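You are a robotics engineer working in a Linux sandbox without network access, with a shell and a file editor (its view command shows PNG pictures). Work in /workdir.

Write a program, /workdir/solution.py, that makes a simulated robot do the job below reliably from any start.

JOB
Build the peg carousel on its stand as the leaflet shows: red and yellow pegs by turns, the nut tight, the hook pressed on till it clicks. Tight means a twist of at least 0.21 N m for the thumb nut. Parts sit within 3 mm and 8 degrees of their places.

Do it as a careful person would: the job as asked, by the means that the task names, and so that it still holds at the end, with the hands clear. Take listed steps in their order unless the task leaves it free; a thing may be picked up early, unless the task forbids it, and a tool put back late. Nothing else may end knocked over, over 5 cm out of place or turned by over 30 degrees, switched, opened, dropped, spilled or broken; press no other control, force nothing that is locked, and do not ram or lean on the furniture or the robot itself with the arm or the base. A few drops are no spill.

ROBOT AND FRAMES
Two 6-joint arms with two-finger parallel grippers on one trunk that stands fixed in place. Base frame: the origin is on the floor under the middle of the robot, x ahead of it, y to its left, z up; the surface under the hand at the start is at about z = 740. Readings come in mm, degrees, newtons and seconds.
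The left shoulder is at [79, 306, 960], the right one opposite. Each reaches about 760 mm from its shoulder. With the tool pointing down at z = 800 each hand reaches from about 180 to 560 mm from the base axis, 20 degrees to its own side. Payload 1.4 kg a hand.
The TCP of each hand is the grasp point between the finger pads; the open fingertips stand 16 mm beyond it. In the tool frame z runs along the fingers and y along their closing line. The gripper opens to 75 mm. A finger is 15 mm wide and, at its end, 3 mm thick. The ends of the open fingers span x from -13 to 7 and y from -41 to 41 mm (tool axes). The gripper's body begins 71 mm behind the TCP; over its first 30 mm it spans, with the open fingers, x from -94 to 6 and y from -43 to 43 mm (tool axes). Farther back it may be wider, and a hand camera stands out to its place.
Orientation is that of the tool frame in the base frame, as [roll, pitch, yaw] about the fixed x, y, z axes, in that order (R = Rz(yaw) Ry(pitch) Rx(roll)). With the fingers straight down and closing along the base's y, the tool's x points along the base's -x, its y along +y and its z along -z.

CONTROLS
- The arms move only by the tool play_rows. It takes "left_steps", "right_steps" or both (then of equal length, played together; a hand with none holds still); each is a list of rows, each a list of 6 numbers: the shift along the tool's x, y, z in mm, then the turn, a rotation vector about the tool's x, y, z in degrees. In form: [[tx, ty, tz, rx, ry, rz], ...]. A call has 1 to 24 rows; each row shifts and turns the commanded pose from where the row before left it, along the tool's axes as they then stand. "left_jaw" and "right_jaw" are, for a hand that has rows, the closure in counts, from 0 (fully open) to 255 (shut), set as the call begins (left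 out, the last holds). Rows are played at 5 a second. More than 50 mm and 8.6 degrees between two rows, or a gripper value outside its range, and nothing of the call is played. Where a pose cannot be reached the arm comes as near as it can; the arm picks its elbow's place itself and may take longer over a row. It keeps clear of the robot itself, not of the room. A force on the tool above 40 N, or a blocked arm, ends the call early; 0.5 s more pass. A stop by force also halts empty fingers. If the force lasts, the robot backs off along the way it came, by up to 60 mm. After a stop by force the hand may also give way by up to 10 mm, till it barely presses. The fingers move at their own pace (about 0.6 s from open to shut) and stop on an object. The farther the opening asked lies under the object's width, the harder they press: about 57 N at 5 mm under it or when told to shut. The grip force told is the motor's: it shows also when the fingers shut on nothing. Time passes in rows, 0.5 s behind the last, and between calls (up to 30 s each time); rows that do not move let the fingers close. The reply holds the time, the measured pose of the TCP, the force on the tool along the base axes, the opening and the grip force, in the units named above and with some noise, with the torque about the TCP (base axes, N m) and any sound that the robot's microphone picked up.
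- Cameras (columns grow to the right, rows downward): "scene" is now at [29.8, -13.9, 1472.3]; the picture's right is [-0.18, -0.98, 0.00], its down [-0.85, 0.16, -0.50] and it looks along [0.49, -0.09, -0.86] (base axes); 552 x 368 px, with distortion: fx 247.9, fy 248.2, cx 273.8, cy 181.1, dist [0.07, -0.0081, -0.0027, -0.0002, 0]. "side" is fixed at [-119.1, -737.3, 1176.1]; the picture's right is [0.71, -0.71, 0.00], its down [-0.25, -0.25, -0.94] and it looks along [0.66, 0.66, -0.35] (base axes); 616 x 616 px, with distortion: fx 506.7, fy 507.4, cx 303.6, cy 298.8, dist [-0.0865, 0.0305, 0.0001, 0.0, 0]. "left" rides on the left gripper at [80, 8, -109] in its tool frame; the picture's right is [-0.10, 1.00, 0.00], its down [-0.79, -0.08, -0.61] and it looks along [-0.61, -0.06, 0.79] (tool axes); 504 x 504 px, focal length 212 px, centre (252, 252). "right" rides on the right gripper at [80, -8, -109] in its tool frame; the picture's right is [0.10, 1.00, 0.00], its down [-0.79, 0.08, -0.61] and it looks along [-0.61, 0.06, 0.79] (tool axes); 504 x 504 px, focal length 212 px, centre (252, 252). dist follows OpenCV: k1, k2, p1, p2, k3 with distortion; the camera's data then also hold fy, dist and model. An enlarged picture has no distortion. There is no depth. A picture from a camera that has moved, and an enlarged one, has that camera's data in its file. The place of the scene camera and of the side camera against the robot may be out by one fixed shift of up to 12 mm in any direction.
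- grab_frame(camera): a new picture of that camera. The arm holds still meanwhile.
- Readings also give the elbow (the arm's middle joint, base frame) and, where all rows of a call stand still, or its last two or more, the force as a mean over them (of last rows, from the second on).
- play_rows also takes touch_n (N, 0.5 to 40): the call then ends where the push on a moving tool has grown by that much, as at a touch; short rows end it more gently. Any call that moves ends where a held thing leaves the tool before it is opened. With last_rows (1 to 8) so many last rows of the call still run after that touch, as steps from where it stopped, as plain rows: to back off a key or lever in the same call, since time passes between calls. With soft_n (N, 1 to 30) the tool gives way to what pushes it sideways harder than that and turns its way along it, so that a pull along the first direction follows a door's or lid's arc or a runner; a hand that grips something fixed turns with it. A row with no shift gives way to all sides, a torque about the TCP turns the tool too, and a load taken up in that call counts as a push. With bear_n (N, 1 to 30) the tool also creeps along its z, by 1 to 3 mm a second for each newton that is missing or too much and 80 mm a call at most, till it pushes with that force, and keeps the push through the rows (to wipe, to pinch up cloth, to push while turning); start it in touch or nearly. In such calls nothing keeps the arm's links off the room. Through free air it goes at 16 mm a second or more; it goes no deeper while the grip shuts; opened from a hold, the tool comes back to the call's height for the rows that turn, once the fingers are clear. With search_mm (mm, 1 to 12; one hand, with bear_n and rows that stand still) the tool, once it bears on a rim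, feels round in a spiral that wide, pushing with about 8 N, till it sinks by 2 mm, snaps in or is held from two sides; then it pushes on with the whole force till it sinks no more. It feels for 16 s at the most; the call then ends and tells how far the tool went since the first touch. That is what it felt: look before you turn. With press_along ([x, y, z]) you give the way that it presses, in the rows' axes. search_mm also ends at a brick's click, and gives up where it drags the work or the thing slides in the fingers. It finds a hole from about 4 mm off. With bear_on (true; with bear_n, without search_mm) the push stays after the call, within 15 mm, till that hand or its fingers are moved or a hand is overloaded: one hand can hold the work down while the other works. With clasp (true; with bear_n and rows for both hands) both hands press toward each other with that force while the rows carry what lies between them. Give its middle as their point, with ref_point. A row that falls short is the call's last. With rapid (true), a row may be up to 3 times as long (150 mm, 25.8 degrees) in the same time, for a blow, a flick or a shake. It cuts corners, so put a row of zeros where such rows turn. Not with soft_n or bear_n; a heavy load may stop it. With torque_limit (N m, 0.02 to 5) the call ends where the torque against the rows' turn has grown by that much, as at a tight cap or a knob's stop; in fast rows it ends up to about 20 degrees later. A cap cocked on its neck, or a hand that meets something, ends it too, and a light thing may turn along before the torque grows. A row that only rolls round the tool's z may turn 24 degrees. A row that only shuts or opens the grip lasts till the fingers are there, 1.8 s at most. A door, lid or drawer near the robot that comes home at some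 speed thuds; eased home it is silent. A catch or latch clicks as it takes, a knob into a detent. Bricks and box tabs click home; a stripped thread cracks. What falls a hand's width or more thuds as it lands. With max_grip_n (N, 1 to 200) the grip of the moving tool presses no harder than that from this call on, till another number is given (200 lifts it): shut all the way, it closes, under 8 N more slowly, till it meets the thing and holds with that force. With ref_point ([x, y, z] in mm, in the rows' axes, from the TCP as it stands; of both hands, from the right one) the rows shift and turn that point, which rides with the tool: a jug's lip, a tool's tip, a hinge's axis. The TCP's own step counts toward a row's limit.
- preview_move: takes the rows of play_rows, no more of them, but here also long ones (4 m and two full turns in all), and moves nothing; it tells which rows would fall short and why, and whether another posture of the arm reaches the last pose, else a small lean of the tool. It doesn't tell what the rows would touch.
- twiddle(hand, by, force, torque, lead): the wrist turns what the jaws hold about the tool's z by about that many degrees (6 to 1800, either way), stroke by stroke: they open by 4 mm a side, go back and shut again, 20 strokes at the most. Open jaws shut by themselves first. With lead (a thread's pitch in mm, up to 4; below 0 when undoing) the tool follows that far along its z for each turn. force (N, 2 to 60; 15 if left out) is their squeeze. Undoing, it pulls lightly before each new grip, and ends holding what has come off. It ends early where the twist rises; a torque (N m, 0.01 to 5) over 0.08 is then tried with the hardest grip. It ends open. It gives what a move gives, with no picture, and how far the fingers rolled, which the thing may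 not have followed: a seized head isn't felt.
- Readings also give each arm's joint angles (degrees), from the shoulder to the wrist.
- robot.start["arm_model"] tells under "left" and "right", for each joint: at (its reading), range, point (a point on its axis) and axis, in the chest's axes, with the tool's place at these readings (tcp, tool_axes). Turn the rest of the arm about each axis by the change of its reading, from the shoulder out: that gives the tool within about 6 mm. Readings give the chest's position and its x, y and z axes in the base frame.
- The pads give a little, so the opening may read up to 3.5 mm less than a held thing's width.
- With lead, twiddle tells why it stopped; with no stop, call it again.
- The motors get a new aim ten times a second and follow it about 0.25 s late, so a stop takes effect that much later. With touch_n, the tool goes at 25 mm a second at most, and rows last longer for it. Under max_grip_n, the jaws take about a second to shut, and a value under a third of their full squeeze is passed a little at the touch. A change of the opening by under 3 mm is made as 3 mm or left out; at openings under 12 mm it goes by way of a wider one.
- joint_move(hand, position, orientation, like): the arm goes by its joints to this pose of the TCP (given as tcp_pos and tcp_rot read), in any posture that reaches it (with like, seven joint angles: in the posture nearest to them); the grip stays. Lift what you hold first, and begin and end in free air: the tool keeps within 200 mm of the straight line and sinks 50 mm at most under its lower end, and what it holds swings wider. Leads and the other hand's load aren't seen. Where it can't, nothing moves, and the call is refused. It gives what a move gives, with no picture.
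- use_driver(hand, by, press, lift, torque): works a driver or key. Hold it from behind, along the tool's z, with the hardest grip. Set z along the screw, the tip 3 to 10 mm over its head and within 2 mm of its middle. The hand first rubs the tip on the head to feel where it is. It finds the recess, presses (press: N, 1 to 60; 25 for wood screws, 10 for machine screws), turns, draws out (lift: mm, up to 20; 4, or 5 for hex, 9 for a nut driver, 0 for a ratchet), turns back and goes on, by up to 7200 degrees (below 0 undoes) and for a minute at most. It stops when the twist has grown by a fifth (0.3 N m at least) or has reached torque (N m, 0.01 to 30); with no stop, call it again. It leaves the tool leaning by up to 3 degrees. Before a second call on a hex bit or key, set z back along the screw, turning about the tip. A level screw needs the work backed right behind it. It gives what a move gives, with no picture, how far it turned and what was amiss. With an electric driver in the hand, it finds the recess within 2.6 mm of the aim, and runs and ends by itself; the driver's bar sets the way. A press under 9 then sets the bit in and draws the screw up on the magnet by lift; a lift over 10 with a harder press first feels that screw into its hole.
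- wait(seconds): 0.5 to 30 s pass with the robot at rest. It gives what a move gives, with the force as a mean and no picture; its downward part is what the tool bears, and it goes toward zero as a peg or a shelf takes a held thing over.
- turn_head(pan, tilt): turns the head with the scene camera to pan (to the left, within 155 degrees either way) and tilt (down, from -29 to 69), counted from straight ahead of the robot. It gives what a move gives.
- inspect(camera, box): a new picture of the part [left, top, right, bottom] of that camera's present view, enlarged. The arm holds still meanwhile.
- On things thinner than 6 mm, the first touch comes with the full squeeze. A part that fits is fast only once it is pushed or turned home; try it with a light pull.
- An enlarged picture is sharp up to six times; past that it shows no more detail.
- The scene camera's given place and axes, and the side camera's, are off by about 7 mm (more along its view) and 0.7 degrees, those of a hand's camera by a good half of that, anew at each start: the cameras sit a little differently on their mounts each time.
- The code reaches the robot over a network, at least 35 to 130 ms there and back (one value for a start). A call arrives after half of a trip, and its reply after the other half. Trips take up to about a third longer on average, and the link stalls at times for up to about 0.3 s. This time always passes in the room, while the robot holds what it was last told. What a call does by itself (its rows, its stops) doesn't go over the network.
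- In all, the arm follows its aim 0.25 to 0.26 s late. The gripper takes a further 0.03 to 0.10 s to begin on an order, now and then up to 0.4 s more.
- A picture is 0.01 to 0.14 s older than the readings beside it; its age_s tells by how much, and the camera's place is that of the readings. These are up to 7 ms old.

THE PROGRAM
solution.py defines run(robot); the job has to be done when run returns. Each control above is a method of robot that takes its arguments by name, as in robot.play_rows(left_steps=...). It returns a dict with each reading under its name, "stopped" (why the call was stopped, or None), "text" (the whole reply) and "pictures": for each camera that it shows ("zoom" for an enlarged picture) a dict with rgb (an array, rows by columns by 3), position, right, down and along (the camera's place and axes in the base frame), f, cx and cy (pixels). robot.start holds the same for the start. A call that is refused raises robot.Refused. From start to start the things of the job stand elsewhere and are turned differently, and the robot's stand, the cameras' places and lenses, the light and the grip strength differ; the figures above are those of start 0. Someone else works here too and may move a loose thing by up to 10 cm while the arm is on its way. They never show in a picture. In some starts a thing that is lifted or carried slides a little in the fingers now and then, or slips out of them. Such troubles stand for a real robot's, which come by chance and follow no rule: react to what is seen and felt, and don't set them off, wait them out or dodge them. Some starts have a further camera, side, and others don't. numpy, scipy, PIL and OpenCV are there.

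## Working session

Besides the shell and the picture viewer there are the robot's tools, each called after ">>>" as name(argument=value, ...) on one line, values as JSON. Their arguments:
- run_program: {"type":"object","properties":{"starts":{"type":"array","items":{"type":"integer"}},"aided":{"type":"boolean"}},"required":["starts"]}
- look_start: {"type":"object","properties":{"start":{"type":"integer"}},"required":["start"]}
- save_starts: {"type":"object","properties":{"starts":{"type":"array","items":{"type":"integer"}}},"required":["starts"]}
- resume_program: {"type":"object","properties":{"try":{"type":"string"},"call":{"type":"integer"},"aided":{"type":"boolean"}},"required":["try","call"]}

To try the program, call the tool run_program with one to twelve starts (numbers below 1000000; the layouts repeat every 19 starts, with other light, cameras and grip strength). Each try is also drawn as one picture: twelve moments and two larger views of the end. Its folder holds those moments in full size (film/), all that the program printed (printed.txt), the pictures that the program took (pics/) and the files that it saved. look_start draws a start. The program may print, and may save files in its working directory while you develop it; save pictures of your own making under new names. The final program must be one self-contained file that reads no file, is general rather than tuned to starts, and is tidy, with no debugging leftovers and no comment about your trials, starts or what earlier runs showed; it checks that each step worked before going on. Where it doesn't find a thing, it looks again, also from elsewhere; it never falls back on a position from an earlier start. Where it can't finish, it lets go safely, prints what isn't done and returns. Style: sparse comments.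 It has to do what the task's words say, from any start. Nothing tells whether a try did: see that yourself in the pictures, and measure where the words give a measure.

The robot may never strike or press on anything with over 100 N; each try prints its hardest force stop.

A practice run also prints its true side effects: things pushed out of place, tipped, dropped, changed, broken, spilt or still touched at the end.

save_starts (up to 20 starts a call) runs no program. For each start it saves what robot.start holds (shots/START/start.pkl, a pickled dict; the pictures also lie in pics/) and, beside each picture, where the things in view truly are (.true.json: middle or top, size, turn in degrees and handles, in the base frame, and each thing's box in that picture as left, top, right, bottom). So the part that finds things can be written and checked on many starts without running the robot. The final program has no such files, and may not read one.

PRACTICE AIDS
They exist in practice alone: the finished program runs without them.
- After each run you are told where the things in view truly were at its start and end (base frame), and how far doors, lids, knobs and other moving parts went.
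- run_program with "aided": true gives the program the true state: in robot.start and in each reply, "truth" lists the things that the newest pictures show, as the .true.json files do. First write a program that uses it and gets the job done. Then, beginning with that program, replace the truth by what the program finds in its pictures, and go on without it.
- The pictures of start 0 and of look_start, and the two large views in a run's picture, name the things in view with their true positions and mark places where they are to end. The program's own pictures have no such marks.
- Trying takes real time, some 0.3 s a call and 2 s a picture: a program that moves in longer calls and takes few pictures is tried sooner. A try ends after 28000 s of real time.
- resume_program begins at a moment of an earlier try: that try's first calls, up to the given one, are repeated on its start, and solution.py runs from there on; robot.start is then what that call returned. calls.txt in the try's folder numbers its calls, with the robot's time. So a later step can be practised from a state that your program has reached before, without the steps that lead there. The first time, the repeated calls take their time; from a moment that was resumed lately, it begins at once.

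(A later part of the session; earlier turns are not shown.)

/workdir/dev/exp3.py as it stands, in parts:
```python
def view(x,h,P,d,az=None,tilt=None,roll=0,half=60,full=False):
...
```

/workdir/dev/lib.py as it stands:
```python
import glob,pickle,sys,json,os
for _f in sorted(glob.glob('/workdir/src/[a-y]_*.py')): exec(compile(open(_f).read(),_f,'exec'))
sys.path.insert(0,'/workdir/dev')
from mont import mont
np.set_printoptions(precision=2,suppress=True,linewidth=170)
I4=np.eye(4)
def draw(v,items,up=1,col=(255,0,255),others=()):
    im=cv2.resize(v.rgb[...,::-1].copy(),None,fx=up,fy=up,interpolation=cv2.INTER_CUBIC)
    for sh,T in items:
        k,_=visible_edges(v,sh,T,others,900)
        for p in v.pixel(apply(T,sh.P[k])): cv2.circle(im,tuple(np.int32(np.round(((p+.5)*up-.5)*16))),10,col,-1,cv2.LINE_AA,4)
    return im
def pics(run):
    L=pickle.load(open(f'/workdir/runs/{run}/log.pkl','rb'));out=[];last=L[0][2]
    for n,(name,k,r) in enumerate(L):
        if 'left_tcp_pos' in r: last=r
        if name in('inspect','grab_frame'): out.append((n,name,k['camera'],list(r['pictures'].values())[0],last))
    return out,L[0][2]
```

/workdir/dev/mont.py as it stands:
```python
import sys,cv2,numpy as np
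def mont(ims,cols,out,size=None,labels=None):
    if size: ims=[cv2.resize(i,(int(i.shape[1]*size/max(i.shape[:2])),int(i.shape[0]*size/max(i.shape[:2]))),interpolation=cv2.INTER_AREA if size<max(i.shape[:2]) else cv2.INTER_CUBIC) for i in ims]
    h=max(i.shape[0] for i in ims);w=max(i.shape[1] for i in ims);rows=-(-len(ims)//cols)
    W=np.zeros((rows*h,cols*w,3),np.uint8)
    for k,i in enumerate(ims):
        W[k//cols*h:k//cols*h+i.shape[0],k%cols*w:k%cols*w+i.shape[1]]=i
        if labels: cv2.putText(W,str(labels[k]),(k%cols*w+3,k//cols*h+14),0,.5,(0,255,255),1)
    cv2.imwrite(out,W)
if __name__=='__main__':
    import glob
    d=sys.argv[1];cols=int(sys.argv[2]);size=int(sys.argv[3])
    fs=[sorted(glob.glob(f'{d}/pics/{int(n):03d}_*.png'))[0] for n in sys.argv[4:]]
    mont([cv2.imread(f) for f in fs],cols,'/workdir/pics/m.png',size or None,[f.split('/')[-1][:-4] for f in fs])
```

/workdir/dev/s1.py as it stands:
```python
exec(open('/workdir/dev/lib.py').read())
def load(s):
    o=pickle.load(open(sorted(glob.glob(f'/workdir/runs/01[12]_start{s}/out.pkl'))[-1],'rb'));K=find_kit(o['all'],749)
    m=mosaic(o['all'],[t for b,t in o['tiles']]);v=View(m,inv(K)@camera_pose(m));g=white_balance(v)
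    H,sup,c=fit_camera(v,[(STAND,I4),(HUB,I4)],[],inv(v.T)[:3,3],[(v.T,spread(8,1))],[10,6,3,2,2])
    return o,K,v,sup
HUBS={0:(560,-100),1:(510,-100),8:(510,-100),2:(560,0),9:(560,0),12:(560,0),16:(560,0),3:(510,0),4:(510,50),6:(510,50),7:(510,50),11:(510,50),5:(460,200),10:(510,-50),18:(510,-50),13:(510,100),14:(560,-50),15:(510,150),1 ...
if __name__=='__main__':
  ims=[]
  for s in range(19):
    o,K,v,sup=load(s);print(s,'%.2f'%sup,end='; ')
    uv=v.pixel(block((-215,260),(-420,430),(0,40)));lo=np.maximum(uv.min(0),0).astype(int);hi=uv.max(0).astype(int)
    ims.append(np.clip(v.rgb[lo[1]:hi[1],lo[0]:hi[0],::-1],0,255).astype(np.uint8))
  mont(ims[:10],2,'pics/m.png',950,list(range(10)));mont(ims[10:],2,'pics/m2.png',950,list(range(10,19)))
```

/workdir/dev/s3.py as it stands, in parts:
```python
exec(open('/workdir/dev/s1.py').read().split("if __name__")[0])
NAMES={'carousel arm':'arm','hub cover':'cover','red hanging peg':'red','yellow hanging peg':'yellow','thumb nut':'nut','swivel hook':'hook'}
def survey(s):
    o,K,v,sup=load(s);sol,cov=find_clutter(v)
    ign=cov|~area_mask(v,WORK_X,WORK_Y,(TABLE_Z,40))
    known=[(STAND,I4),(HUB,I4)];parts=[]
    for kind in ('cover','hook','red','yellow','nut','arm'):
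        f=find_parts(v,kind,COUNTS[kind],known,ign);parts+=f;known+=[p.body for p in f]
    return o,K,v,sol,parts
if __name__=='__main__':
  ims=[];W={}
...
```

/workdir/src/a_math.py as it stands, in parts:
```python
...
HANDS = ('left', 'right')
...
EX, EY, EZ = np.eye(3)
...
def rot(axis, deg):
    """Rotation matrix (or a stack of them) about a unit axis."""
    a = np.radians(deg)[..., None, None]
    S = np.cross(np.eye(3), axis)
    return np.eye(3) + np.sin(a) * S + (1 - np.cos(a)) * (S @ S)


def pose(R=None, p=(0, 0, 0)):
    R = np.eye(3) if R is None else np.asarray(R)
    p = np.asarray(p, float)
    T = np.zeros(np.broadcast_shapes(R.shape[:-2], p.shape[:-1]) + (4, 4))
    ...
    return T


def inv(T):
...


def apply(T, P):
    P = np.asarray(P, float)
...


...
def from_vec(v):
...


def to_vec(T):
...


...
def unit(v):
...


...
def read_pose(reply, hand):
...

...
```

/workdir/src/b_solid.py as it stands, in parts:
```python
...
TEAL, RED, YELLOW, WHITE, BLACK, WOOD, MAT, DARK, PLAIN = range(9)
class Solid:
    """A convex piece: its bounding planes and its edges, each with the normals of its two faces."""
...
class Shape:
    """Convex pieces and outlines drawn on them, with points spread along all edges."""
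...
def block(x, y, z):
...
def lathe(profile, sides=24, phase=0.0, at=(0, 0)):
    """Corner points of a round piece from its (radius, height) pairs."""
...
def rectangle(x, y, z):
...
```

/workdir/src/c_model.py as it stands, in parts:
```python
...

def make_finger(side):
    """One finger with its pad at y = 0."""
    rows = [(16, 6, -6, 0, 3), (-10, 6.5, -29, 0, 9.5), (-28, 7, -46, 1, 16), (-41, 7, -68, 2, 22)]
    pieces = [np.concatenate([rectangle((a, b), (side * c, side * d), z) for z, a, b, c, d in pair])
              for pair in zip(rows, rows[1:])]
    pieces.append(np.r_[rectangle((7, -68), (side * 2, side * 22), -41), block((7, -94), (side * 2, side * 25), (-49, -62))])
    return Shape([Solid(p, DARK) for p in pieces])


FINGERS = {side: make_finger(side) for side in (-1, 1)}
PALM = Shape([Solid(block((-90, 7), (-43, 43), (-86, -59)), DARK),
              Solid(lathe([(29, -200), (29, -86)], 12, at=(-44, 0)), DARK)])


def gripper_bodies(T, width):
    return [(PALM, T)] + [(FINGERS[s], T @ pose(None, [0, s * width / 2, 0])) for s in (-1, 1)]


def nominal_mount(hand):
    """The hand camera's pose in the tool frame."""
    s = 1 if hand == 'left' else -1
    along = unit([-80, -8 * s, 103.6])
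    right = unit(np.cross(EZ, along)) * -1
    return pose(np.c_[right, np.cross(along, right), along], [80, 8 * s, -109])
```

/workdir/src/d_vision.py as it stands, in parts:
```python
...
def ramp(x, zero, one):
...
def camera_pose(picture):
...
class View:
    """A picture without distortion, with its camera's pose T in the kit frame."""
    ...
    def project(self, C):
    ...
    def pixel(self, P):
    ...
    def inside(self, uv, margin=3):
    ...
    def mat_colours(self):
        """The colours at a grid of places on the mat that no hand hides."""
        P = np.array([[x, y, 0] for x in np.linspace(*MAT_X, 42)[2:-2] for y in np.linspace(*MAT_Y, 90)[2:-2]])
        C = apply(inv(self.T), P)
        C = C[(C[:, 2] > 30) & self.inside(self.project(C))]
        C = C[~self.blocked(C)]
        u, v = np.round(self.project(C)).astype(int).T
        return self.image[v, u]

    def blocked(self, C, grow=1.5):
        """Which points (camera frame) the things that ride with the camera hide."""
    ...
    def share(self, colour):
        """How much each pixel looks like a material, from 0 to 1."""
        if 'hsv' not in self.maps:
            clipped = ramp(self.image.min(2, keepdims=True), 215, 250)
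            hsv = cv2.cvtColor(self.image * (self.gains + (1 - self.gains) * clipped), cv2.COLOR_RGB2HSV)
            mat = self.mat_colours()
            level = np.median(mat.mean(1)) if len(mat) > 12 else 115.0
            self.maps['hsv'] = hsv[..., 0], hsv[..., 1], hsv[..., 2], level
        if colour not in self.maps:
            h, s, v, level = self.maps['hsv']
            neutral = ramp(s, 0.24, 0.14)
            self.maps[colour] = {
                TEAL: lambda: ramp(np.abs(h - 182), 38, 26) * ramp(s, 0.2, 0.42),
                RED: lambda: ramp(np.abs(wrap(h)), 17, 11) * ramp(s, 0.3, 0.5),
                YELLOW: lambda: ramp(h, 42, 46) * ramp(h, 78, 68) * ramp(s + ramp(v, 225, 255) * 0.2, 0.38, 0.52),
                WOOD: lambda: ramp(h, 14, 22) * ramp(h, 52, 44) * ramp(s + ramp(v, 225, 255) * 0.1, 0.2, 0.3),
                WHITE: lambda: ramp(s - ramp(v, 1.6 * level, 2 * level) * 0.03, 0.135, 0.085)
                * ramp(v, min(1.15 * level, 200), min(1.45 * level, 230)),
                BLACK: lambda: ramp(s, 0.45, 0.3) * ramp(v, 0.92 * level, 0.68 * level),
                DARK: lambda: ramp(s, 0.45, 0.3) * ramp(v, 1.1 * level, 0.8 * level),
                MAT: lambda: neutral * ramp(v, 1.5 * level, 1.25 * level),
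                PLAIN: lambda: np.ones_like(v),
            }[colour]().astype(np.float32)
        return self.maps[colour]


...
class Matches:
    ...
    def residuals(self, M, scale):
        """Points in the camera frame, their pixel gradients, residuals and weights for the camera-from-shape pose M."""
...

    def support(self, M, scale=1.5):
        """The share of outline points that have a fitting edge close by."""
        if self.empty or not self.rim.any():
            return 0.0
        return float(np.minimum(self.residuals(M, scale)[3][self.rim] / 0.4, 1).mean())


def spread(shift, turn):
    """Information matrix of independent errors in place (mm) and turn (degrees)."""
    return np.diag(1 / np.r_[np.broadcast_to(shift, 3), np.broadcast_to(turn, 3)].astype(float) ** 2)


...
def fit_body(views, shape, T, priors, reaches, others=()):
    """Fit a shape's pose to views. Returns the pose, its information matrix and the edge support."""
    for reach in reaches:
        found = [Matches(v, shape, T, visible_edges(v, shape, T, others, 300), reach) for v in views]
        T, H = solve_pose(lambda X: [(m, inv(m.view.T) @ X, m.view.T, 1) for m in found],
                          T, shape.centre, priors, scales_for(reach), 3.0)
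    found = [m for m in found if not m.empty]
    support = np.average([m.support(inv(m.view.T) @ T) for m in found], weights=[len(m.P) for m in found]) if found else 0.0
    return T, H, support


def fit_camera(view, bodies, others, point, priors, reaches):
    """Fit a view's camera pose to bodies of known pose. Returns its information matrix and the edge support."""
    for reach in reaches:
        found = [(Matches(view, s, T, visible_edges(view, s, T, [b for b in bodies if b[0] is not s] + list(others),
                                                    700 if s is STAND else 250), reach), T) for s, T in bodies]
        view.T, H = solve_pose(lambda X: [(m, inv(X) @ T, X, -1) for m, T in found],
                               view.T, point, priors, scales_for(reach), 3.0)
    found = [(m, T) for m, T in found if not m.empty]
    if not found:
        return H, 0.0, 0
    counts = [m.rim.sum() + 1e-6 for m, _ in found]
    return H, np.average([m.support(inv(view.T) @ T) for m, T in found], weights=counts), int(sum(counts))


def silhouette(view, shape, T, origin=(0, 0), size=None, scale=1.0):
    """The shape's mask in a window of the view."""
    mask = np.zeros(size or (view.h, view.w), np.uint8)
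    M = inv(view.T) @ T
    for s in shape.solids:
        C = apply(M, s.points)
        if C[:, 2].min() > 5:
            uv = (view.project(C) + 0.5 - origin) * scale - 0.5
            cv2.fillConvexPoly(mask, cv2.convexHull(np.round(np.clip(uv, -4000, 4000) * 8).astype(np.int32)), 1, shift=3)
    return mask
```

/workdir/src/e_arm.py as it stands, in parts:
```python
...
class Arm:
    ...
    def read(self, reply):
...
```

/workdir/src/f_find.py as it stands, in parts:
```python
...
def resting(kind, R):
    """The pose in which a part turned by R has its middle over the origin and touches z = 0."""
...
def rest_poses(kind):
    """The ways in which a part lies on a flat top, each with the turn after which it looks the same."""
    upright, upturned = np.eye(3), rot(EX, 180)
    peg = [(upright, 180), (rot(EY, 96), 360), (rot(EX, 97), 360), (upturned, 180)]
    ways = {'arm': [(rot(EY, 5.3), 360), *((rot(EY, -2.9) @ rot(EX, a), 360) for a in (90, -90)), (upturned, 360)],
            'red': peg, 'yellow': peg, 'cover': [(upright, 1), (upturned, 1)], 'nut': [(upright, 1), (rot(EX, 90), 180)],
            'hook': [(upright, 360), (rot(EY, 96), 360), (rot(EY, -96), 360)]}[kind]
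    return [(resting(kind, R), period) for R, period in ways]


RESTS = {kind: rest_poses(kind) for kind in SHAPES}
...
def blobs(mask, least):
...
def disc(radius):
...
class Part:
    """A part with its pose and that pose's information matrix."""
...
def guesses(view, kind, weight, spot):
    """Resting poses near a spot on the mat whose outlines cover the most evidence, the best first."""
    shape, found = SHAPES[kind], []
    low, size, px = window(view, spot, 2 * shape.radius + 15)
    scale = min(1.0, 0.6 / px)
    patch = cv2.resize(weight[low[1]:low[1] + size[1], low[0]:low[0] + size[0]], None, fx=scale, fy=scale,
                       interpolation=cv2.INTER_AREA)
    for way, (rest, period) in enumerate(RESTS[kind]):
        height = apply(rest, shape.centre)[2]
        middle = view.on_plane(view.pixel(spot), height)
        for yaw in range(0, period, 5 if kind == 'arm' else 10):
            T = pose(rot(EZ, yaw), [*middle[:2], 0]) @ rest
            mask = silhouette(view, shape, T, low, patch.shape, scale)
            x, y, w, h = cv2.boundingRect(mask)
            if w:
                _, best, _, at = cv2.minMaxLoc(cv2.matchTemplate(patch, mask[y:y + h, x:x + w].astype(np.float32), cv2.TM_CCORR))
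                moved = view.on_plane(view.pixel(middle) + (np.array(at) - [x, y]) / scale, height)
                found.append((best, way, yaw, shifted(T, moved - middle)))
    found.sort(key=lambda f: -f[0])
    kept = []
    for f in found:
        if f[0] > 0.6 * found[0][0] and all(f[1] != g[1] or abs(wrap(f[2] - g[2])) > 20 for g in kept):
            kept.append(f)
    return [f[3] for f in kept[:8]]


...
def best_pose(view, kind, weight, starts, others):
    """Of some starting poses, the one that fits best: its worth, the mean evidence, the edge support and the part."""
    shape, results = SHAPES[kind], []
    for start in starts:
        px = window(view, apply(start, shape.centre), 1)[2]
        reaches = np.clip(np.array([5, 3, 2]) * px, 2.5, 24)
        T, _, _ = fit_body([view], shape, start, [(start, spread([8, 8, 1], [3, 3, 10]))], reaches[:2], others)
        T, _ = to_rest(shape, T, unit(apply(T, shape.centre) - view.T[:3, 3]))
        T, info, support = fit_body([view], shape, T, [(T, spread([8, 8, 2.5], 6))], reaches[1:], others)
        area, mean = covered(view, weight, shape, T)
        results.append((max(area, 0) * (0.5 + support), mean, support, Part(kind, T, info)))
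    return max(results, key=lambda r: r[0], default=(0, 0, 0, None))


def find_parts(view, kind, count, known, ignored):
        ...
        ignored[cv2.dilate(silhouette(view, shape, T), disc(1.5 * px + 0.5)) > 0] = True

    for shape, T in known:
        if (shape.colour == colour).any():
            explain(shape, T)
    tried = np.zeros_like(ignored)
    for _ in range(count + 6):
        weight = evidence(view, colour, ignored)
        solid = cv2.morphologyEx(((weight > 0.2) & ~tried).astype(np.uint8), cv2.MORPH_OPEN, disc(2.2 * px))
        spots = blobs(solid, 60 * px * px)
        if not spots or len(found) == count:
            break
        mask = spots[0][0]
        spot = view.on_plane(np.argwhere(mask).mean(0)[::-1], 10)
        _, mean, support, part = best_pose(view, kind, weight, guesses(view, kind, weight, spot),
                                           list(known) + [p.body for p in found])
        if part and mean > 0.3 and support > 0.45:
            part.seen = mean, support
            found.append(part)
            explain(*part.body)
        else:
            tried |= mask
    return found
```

View /workdir/pics/m.png

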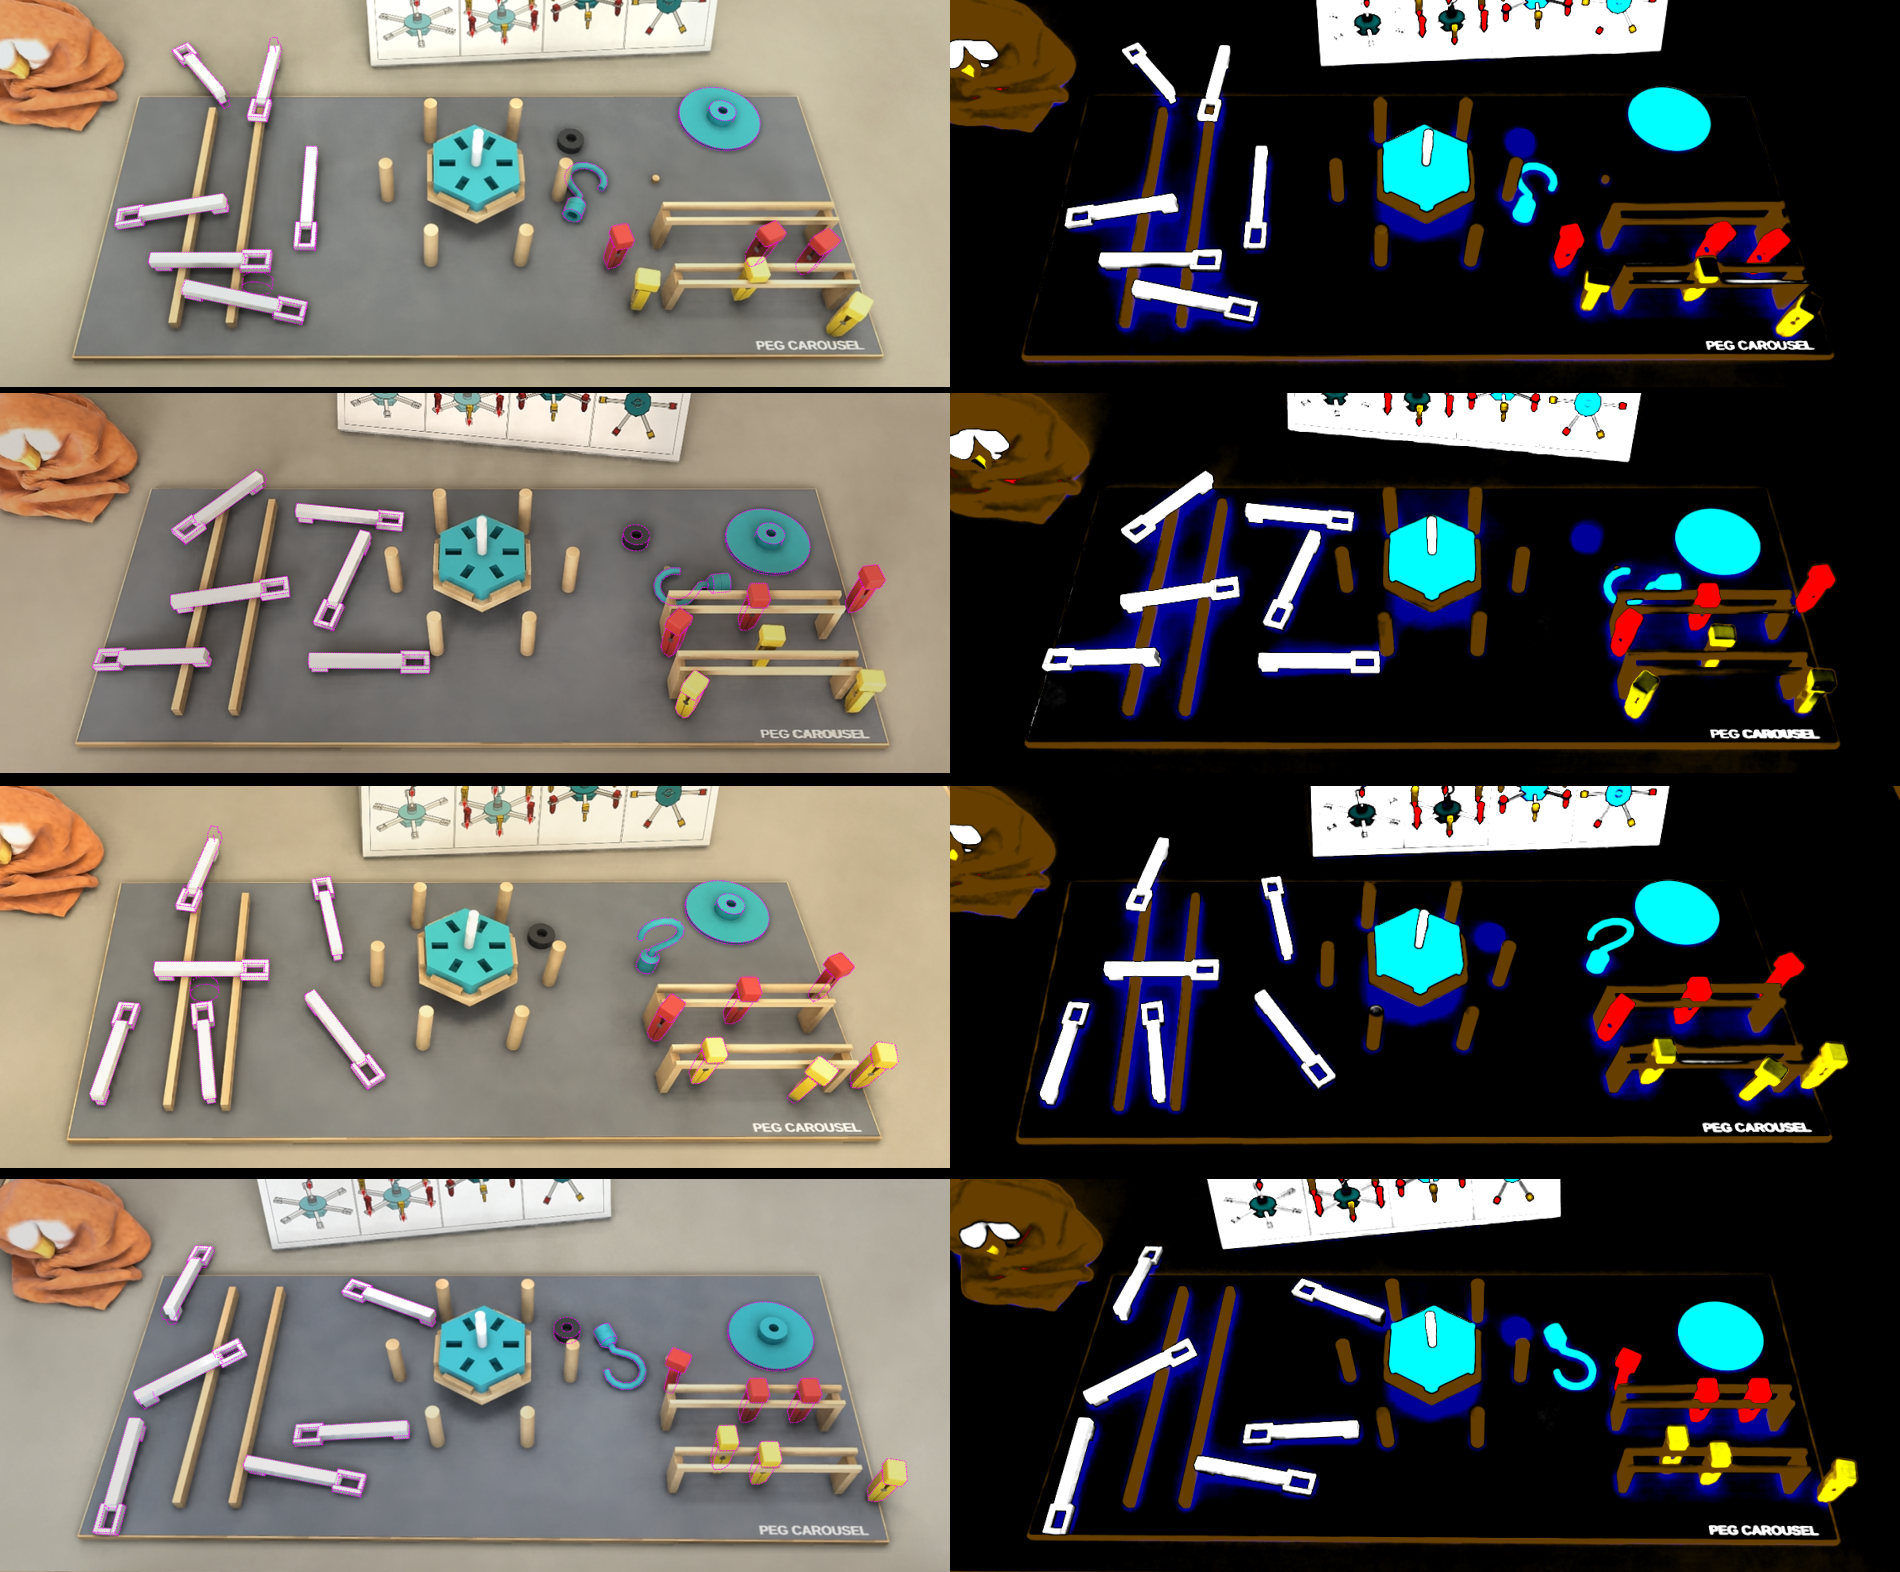

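```bash
cd /workdir; cat > dev/s5.py <<'E'
exec(open('/workdir/dev/s3.py').read().split("if __name__")[0].replace("def survey","def survey_"))
for s in (0,2,3,4,5,10,12,13,15,17):
    o,K,v,sup=load(s);v.share(RED);h,sa,va,level=v.maps['hsv'];off=np.array([*HUBS[s],749.])
    def at(P):
        u=np.round(v.pixel(np.array(P,float))).astype(int);return np.array([np.median(m[u[1]-1:u[1]+2,u[0]-1:u[0]+2]) for m in (h,sa*100,va)]).round().astype(int)
    T=o['truth']+o['start']['truth']
    Y=[at(x['centre']-off+[0,0,32]) for x in o['truth'] if 'yellow' in x['name'] and x['centre'][2]>770]
    N=[x['centre']-off for x in T if 'nut' in x['name']][0]
    print(s,'Ytop',*Y,'wood',at([-80,-46,61]),at([-134,-230,55.7]),at([0,-92,61]),'nut',at(N+[10,0,5.4])[2],at(N+[-10,0,5.4])[2],at(N+[-14,0,0])[2],'shadow',at([-45,0,0])[2],'mat',int(level))
E
python3 dev/s5.py
```

```text
Traceback (most recent call last):
  File "/workdir/dev/s5.py", line 1, in <module>
    exec(open('/workdir/dev/s3.py').read().split("if __name__")[0].replace("def survey","def survey_"))
    ~~~~^^^^^^^^^^^^^^^^^^^^^^^^^^^^^^^^^^^^^^^^^^^^^^^^^^^^^^^^^^^^^^^^^^^^^^^^^^^^^^^^^^^^^^^^^^^^^^^
  File "<string>", line 1
    exec(open('/workdir/dev/s1.py').read().split("
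                                                 ^
SyntaxError: unterminated string literal (detected at line 1)
```

```bash
cd /workdir; python3 - <<'E'
s=open('dev/s1.py').read();a=s.index('def load');b=s.index("if __name__")
t=open('dev/s3.py').read();c=t.index('NAMES');d=t.index("if __name__=='__main__'")
open('dev/lib.py','a').write(s[a:b]+t[c:d])
open('dev/s3.py','w').write("exec(open('/workdir/dev/lib.py').read())\n"+t[d:])
for f in ('s4','s5'):
    t=open(f'dev/{f}.py').read().split('\n',1)[1];open(f'dev/{f}.py','w').write("exec(open('/workdir/dev/lib.py').read())\n"+t)
E
python3 dev/s5.py
```

```text
0 Ytop [ 63  33 242] [ 64  30 243] [ 61  39 241] wood [ 42  29 238] [ 39  36 229] [ 39  33 238] nut 72 73 36 shadow 74 mat 130
2 Ytop [ 58  42 205] [ 57  45 208] [ 59  40 208] wood [ 37  36 221] [ 46  23 207] [ 35  39 217] nut 62 63 37 shadow 76 mat 107
3 Ytop [ 54  56 249] [ 51  62 250] [ 52  61 250] wood [ 37  37 244] [ 37  31 246] [ 34  41 237] nut 63 63 26 shadow 73 mat 115
4 Ytop [ 54  47 235] [ 53  45 235] [ 53  44 236] wood [ 42  29 235] [ 41  21 236] [ 35  40 249] nut 68 70 74 shadow 75 mat 122
5 Ytop [ 53  54 224] [ 54  50 226] [ 54  48 228] wood [ 36  37 218] [ 42  23 226] [ 34  41 225] nut 62 63 32 shadow 58 mat 105
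10 Ytop [ 60  30 223] [ 60  29 225] [ 61  27 228] wood [ 40  32 245] [ 53  14 225] [ 37  36 241] nut 75 74 34 shadow 75 mat 126
12 Ytop [ 62  38 241] [ 62  43 241] [ 62  41 242] wood [ 40  34 258] [ 56  19 238] [ 37  38 258] nut 71 71 44 shadow 84 mat 130
13 Ytop [ 55  46 249] [ 54  53 251] [ 54  56 251] wood [ 38  37 247] [ 43  26 250] [ 34  42 252] nut 69 69 35 shadow 75 mat 121
15 Ytop [ 56  53 209] [ 55  54 209] [ 52  63 209] wood [ 37  38 201] [ 42  26 208] [ 35  40 197] nut 53 53 22 shadow 44 mat 95
17 Ytop [ 48  68 247] [ 46  72 245] [ 50  64 261] wood [ 34  40 226] [ 34  36 238] [ 33  43 227] nut 67 67 33 shadow 55 mat 99
```

```bash
cd /workdir; python3 - <<'E'
s=open('src/d_vision.py').read()
a=s.index("                YELLOW: lambda");b=s.index("                WHITE: lambda")
s=s[:a]+'''                YELLOW: lambda: ramp(h, 38, 43) * ramp(h + 50 * s, 65, 72) * ramp(h, 80, 70) * ramp(s, 0.19, 0.26),
                WOOD: lambda: ramp(h, 14, 22) * ramp(h + 50 * s, 72, 65) * ramp(s + ramp(v, 190, 225) * 0.1, 0.2, 0.3),
'''+s[b:]
s=s.replace("BLACK: lambda: ramp(s, 0.45, 0.3) * ramp(v, 0.92 * level, 0.68 * level),","BLACK: lambda: ramp(s, 0.45, 0.3) * (0.75 * ramp(v / level, 0.92, 0.68) + 0.25 * ramp(v / level, 0.5, 0.38)),")
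a=s.index("    def support(self");b=s.index("def spread")
s=s[:a]+'''    def tally(self, M):
        """How many outline points there are, and how many outline and inner points have an edge close by."""
        if self.empty:
            return np.zeros(3)
        met = np.minimum(self.residuals(M, 1.5)[3] / 0.4, 1)
        return np.array([self.rim.sum(), met[self.rim].sum(), met[~self.rim].sum()])


'''+s[b:]
s=s.replace('''    """Fit a shape's pose to views. Returns the pose, its information matrix and the edge support."""''','''    """Fit a shape's pose to views. Returns the pose, its information matrix and the support of outline and inner edges."""''')
a=s.index("    found = [m for m in found if not m.empty]");b=s.index("def fit_camera")
s=s[:a]+'''    tally = sum(m.tally(inv(m.view.T) @ T) for m in found)
    return T, H, tally[1:] / max(tally[0], 12)


'''+s[b:]
a=s.index("    found = [(m, T) for m, T in found if not m.empty]");b=s.index("def silhouette")
s=s[:a]+'''    tally = sum(m.tally(inv(view.T) @ T) for m, T in found)
    return H, tally[1] / max(tally[0], 1), tally[0]


'''+s[b:]
open('src/d_vision.py','w').write(s)
s=open('src/f_find.py').read()
s=s.replace("""    ways = {'arm': [(rot(EY, 5.3), 360), *((rot(EY, -2.9) @ rot(EX, a), 360) for a in (90, -90)), (upturned, 360)],
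""","""    arm = [(rot(EY, slope) @ rot(EX, roll), 360) for roll, slope in ((0, 5.3), (90, -2.9), (-90, -2.9), (180, 0))]
    ways = {'arm': arm,
""")
s=s.replace("""    for way, (rest, period) in enumerate(RESTS[kind]):
        height""","""    rests = RESTS[kind]
    if kind == 'arm':
        rests = [(resting(kind, rot(EY, slope) @ T[:3, :3]), period) for T, period in rests for slope in (-11, 0, 9)]
    for way, (rest, period) in enumerate(rests):
        height""")
s=s.replace("kept[:8]","kept[:10]")
s=s.replace("results.append((max(area, 0) * (0.5 + support), mean, support, Part(kind, T, info)))","results.append((max(area, 0) * (0.5 + support.sum()), mean, support[0], Part(kind, T, info)))")
s=s.replace("""((weight > 0.2) & ~tried).astype(np.uint8), cv2.MORPH_OPEN, disc(2.2 * px))
        spots = blobs(solid, 60 * px * px)""","""((weight > 0.7) & ~tried).astype(np.uint8), cv2.MORPH_OPEN, disc(1.5 * px))
        spots = blobs(solid, 25 * px * px)""")
s=s.replace("mean > 0.3 and support > 0.45","mean > 0.25 and support > (0.65 if kind == 'nut' else 0.5)")
open('src/f_find.py','w').write(s)
E
python3 dev/s3.py
```

```text
0 15 10.0s med 0.9 
1 15 9.6s med 0.6 
2 15 9.3s med 0.4 
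3 15 10.2s med 0.8 arm[159. 320.] d[-5. -2.  4.] m0.81 s0.95
4 15 10.0s med 0.8 cover[  46. -312.] d[-9.  4. -1.] m0.94 s0.91|arm[-11. 311.] d[-5. -3.  7.] m0.74 s0.80|arm[ 91. 112.] d[-4.  1.  7.] m0.63 s0.84
5 15 10.5s med 0.5 cover[ 163. -296.] d[ 2. -0.  1.] m0.81 s0.51|arm[-103.  158.] d[ 1. -0. 10.] m0.61 s0.79|arm[146. 346.] d[-3. -2.  4.] m0.75 s0.86
6 15 9.4s med 0.7 
7 15 10.1s med 0.6 arm[ 22. 282.] d[ 2. -0. -4.] m0.64 s0.63
8 15 10.7s med 1.0 red[ -34. -268.] d[ 8. -2. -5.] m0.43 s0.63|arm[-81. 376.] d[-4. -2.  6.] m0.80 s0.85
9 15 9.4s med 0.6 
10 15 9.5s med 0.6 
11 15 10.4s med 0.7 yellow[-127. -273.] d[-0.  1.  4.] m0.70 s0.91|arm[129. 270.] d[-2. -2.  5.] m0.51 s0.71
12 15 9.4s med 0.6 hook[  -2. -197.] d[-1. -0. -0.] m0.39 s0.71
13 15 9.8s med 0.8 hook[  -5. -199.] d[1. 0. 0.] m0.43 s0.72|red[ -45. -308.] d[-2.  2.  6.] m0.40 s0.61|arm[107. 262.] d[-1.  0. -0.] m0.40 s0.67
14 15 10.3s med 0.8 arm[-63. 312.] d[-2. -1.  3.] m0.83 s0.95|arm[146. 226.] d[-5. -2.  3.] m0.63 s0.69
15 15 10.8s med 0.8 arm[ 33. 298.] d[-3.  0.  3.] m0.73 s0.82
16 15 10.2s med 0.8 arm[108. 321.] d[-3.  1.  3.] m0.80 s0.82|arm[  5. 253.] d[-1. -0. 10.] m0.78 s0.87
17 15 12.0s med 0.9 red[ -82. -224.] d[-3. -0.  4.] m0.63 s0.96|arm[-44. 138.] d[ 0. -0. 10.] m0.73 s0.88
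18 15 11.2s med 0.8 
```

```bash
cd /workdir; cat > dev/f1.py <<'E'
exec(open('/workdir/dev/lib.py').read())
def fing(s):
    o=pickle.load(open(sorted(glob.glob(f'/workdir/runs/01[12]_start{s}/out.pkl'))[-1],'rb'))
    return [(h,r[h+'_width'],p,inv(read_pose(r,h))@camera_pose(p)) for h,r,p in o['fing']]
ims=[]
for s in (0,1):
    for h,w,p,M in fing(s):
        v=View(p,M);v.rgb=np.uint8(255*(v.rgb/255)**.6);ims.append(draw(v,gripper_bodies(I4,w)[1:]));print(h,w,to_vec(M))
mont(ims,4,'pics/m.png',480)
E
python3 dev/f1.py
```

```text
left 75.0 [  80.72    7.93 -109.18  -28.45  -31.47   91.74]
left 29.8 [  80.63    7.72 -109.31  -28.49  -31.37   91.77]
right 75.0 [  79.44   -8.69 -109.23  -30.61  -27.71   81.06]
right 30.4 [  79.35   -8.56 -109.08  -30.6   -27.7    81.05]
left 75.0 [  79.37    8.31 -109.55  -28.49  -31.35   91.67]
left 29.7 [  79.42    8.32 -109.81  -28.48  -31.44   91.64]
right 75.0 [  80.96   -7.43 -108.82  -30.6   -27.73   80.98]
right 30.1 [  80.97   -7.33 -108.94  -30.58  -27.7    81.05]
```

View /workdir/pics/m.png

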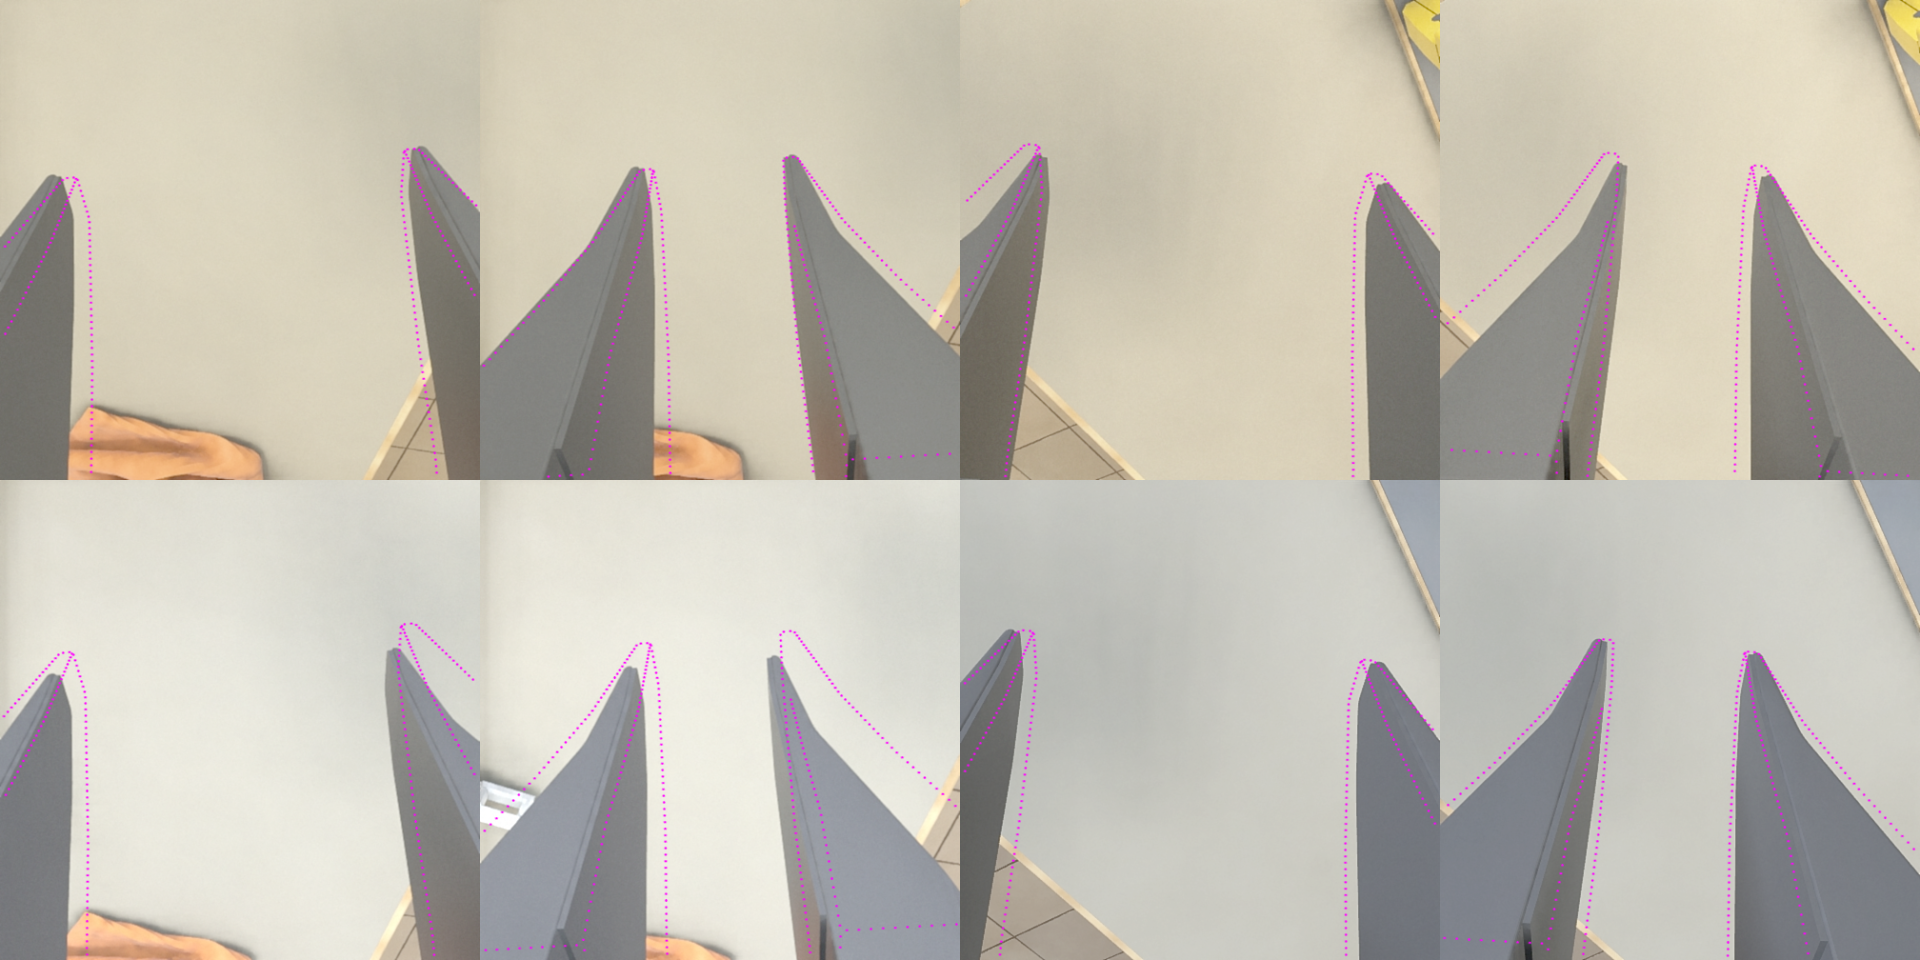

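```bash
cd /workdir; cat > dev/f2.py <<'E'
exec(open('/workdir/dev/f1.py').read().split('ims=[]')[0])
D=[]
for s in range(19):
    for h,w,p,M in fing(s):
        g=cv2.GaussianBlur(p['rgb'].astype(np.float32),(0,0),.8).mean(2);v=View(p,M)
        fg=np.median(g[silhouette(v,FINGERS[1],pose(None,[0,w/2+1,0]))>0]);bg=np.median(g[100:300,230:270])
        if bg-fg<40: print('low',s,h,w,fg,bg);continue
        G=cv2.resize(g,None,fx=3,fy=3,interpolation=cv2.INTER_LINEAR);m=(G<(fg+bg)/2).astype(np.uint8)
        c=np.concatenate([c[:,0] for c in cv2.findContours(m,cv2.RETR_LIST,cv2.CHAIN_APPROX_NONE)[0]]);uv=(c+.5)/3-.5
        uv=uv[v.inside(uv,4)&(uv[:,1]<400)]
        tips=v.pixel(np.array([[5,-w/2-1,16],[5,w/2+1,16]]))
        d=np.linalg.norm(uv[:,None]-tips,axis=2).min(1);keep=(uv[:,1]>tips[:,1].min()-40)
        uv=uv[keep];uv=uv[np.arange(len(uv))%np.where(d[keep]<50,8,24)==0]
        D.append((2*s+(h=='right'),w,v,M,uv))
def rows(t): return [(t[0],t[1],t[2],0,t[3]),(t[4],t[5],t[6],0,t[7]),(-41,t[8],t[9],t[11],t[10])]
t0=np.array([16,6,-6,3,-10,6.5,-29,9.5,7,-68,22,0.]);ts=np.array([1,2,3,1,6,1,8,3,1,8,5,1.])
def sd(v,M,w,t,uv):
    R=rows(t);out=[]
    for s in(-1,1):
        for pair in zip(R,R[1:]):
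            P=np.concatenate([rectangle((a,b),(s*(c+w/2),s*(d+w/2)),z) for z,a,b,c,d in pair])
            q=v.project(apply(inv(M),P));H=q[cv2.convexHull(q.astype(np.float32),returnPoints=False)[:,0]]
            e=np.roll(H,-1,0)-H;n=unit(np.c_[e[:,1],-e[:,0]]);out.append((uv@n.T-(H*n).sum(1)).max(1))
    return np.min(out,0)
X=np.zeros((38,6));t=t0.copy();sig=np.array([3,3,3,.4,.4,.4])
def res(c,x,t): return np.concatenate([sd(v,M@from_vec(x),w,t,uv) for k,w,v,M,uv in D if k==c])
cams=sorted({d[0] for d in D})
for it,sc in enumerate([12,8,5,3,2,2,1.5,1.5,1,1,1,1]):
    A=np.diag(1/ts**2);b=(t0-t)/ts**2;S=[];allr=[]
    for c in cams:
        r=res(c,X[c],t);W=1/(1+(r/sc)**2)**2/max(sc,2.5)**2;allr.append(r)
        Jx=np.array([(res(c,X[c]+d,t)-r)/.02 for d in np.eye(6)*.02]).T;Jt=np.array([(res(c,X[c],t+d)-r)/.02 for d in np.eye(12)*.02]).T*(it>1)
        Hx=np.linalg.inv(Jx.T@(Jx*W[:,None])+np.diag(1/sig**2));gx=-Jx.T@(W*r)-X[c]/sig**2;B=Jx.T@(Jt*W[:,None])
        A+=Jt.T@(Jt*W[:,None])-B.T@Hx@B;b+=-Jt.T@(W*r)-B.T@Hx@gx;S.append((c,Hx,gx,B))
    dt=np.linalg.solve(A,b);t=t+dt
    for c,Hx,gx,B in S: X[c]+=Hx@(gx-B@dt)
print(np.array(rows(t)),np.median(np.abs(np.concatenate(allr))));print(X[cams].mean(0),X[cams].std(0));print(X[[0,1,2,3,8,9]])
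print(np.mean([to_vec(inv(nominal_mount(HANDS[k%2]))@M) for k,w,v,M,uv in D],0),np.std([to_vec(inv(nominal_mount(HANDS[k%2]))@M) for k,w,v,M,uv in D],0))
E
time python3 dev/f2.py
```

```text
low 17 left 75.0 66.92951 100.413925
low 17 left 30.2 77.25697 100.479126
[[ 15.5    7.2   -4.42   0.     2.8 ]
 [-10.73   6.69 -24.8    0.     7.78]
 [-41.     6.42 -51.1    2.72  20.65]] 0.6389210000778434
[ 0.25 -0.61  0.85  0.02  0.02  0.03] [1.68 2.15 4.52 0.16 0.26 0.24]
[[ 1.86 -1.06  8.65  0.12 -0.35 -0.43]
 [-2.09 -2.81  0.04  0.14  0.03  0.13]
 [ 3.22 -5.64 -1.42  0.12 -0.06 -0.12]
 [ 0.07 -2.39  8.51 -0.17  0.14 -0.12]
 [-0.3   0.04  4.75  0.18  0.19 -0.13]
 [-2.45 -0.95  1.35 -0.19  0.2   0.17]]
[-0.07  0.1  -0.23  0.07  0.   -0.  ] [0.7  0.53 0.37 0.06 0.09 0.1 ]
real	0m7.253s
user	0m6.977s
sys	0m0.489s
```

```bash
cd /workdir; sed -i 's/^def rows(t).*/def rows(t): return [(t[0],t[1],t[2],0,t[3]),(t[4],t[5],t[6],t[12],t[7]),(-41,t[8],t[9],t[11],t[10])]/; s/^t0=np.*/t0=np.array([16,7,-6,3,-10,6.7,-29,8,6.5,-66,22,0.,0]);ts=np.array([.05,.1,.5,1,6,.3,.3,3,.3,.3,5,4.,.3])/; s/np.eye(12)/np.eye(13)/' dev/f2.py; python3 dev/f2.py | tail -12
```

```text
low 17 left 30.2 77.25697 100.479126
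[[ 15.99   6.94  -5.19   0.     2.77]
 [-10.89   6.65 -28.67   0.66   7.8 ]
 [-41.     6.56 -65.99   5.4   20.49]] 0.642007569096279
[ 0.25 -0.69  1.44  0.05  0.01  0.03] [1.66 2.2  4.57 0.18 0.26 0.24]
[[ 1.92 -1.36  9.22  0.05 -0.36 -0.5 ]
 [-1.84 -2.8   0.56  0.18 -0.08  0.17]
 [ 2.92 -5.56 -0.84  0.19  0.07 -0.18]
 [ 0.17 -2.36  9.06 -0.11  0.09 -0.11]
 [-0.33  0.06  5.31  0.22  0.21 -0.09]
 [-2.39 -1.26  1.96 -0.25  0.16  0.28]]
[-0.07  0.1  -0.23  0.07  0.   -0.  ] [0.7  0.53 0.37 0.06 0.09 0.1 ]
```

```bash
cd /workdir; python3 - <<'E'
s=open('src/c_model.py').read()
a=s.index("def make_finger");b=s.index("def gripper_bodies")
s=s[:a]+'''def make_finger(side):
    """One finger with its pad at y = 0."""
    rows = [(TIP, 7, -5, 0, 2.8), (-11, 6.7, -28, 0.4, 7.8), (-41, 6.5, -64, 5, 20.5)]
    rings = [rectangle((a, b), (side * c, side * d), z) for z, a, b, c, d in rows]
    rings.append(block((6.5, -94), (side * 5, side * 25), (-49, -62)))
    return Shape([Solid(np.r_[a, b], DARK, drawn=n < 2) for n, (a, b) in enumerate(zip(rings, rings[1:]))])


TIP = 15.6
FINGERS = {side: make_finger(side) for side in (-1, 1)}
PALM = Shape([Solid(block((-90, 7), (-43, 43), (-86, -59)), DARK),
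              Solid(lathe([(32, -215), (32, -86)], 12, at=(-44, 0)), DARK)])
CAMERA = Shape([Solid(block((-13, 13), (-21, 21), (-28, 0)) @ rot(EY, -37.6).T + [80, 0, -109], DARK),
                Solid(np.r_[block((-20, -10), (-14, 14), (-135, -105)), block((85, 95), (-14, 14), (-140, -118))], DARK)])


'''+s[b:]
s=s[:s.index("def nominal_mount")].rstrip()+"\n"
open('src/c_model.py','w').write(s)
s=open('src/d_vision.py').read()
s=s.replace("""        u, v = np.round(self.project(C)).astype(int).T
        return self.image[v, u]
""","""        u, v = np.round(self.project(C)).astype(int).T
        colours = self.image[v, u]
        return colours[np.ptp(colours * self.gains, axis=1) < 0.27 * colours.max(1)]
""")
s=s.replace("level = np.median(mat.mean(1))","level = np.percentile(mat.mean(1), 45)")
open('src/d_vision.py','w').write(s)
s=open('src/f_find.py').read()
s=s.replace("""        results.append((max(area, 0) * (0.5 + support.sum()), mean""","""        likely = 0.8 if T[2, 2] < -0.5 else 1.0
        results.append((max(area, 0) * (0.5 + support.sum()) * likely, mean""")
open('src/f_find.py','w').write(s)
E
cat >> dev/lib.py <<'E'
def nominal_mount(hand):
    s = 1 if hand == 'left' else -1
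    along = unit([-80, -8 * s, 103.6]);right = unit(np.cross(EZ, along)) * -1
    return pose(np.c_[right, np.cross(along, right), along], [80, 8 * s, -109])
E
cat > dev/g6.py <<'E'
exec(open('/workdir/dev/lib.py').read())
ims=[]
for s in (0,1,3,9,12):
    st=pickle.load(open(f'shots/{s}/start.pkl','rb'))
    if 'side' not in st['pictures']: continue
    p=st['pictures']['side'];K=np.array([[p['f'],0,p['cx']],[0,p.get('fy',p['f']),p['cy']],[0,0,1]])
    im=cv2.undistort(p['rgb'],K,np.array(p['dist']),None,np.array([[p['f'],0,p['cx']],[0,p['f'],p['cy']],[0,0,1]]))
    v=View(dict(p,rgb=im),camera_pose(p))
    for h in HANDS:
        T=read_pose(st,h);u=v.pixel(apply(T,[0,0,-90]));r=170*v.f/np.linalg.norm(T[:3,3]-v.T[:3,3])
        if r<110 or not v.inside(u,30): continue
        d=draw(v,gripper_bodies(T,75)+[(CAMERA,T)],2);lo=np.maximum(2*(u-r),0).astype(int);hi=(2*(u+r)).astype(int);ims.append(d[lo[1]:hi[1],lo[0]:hi[0]])
mont(ims[:3],3,'pics/m.png',620);print(len(ims))
E
python3 dev/g6.py
```

```text
3
```

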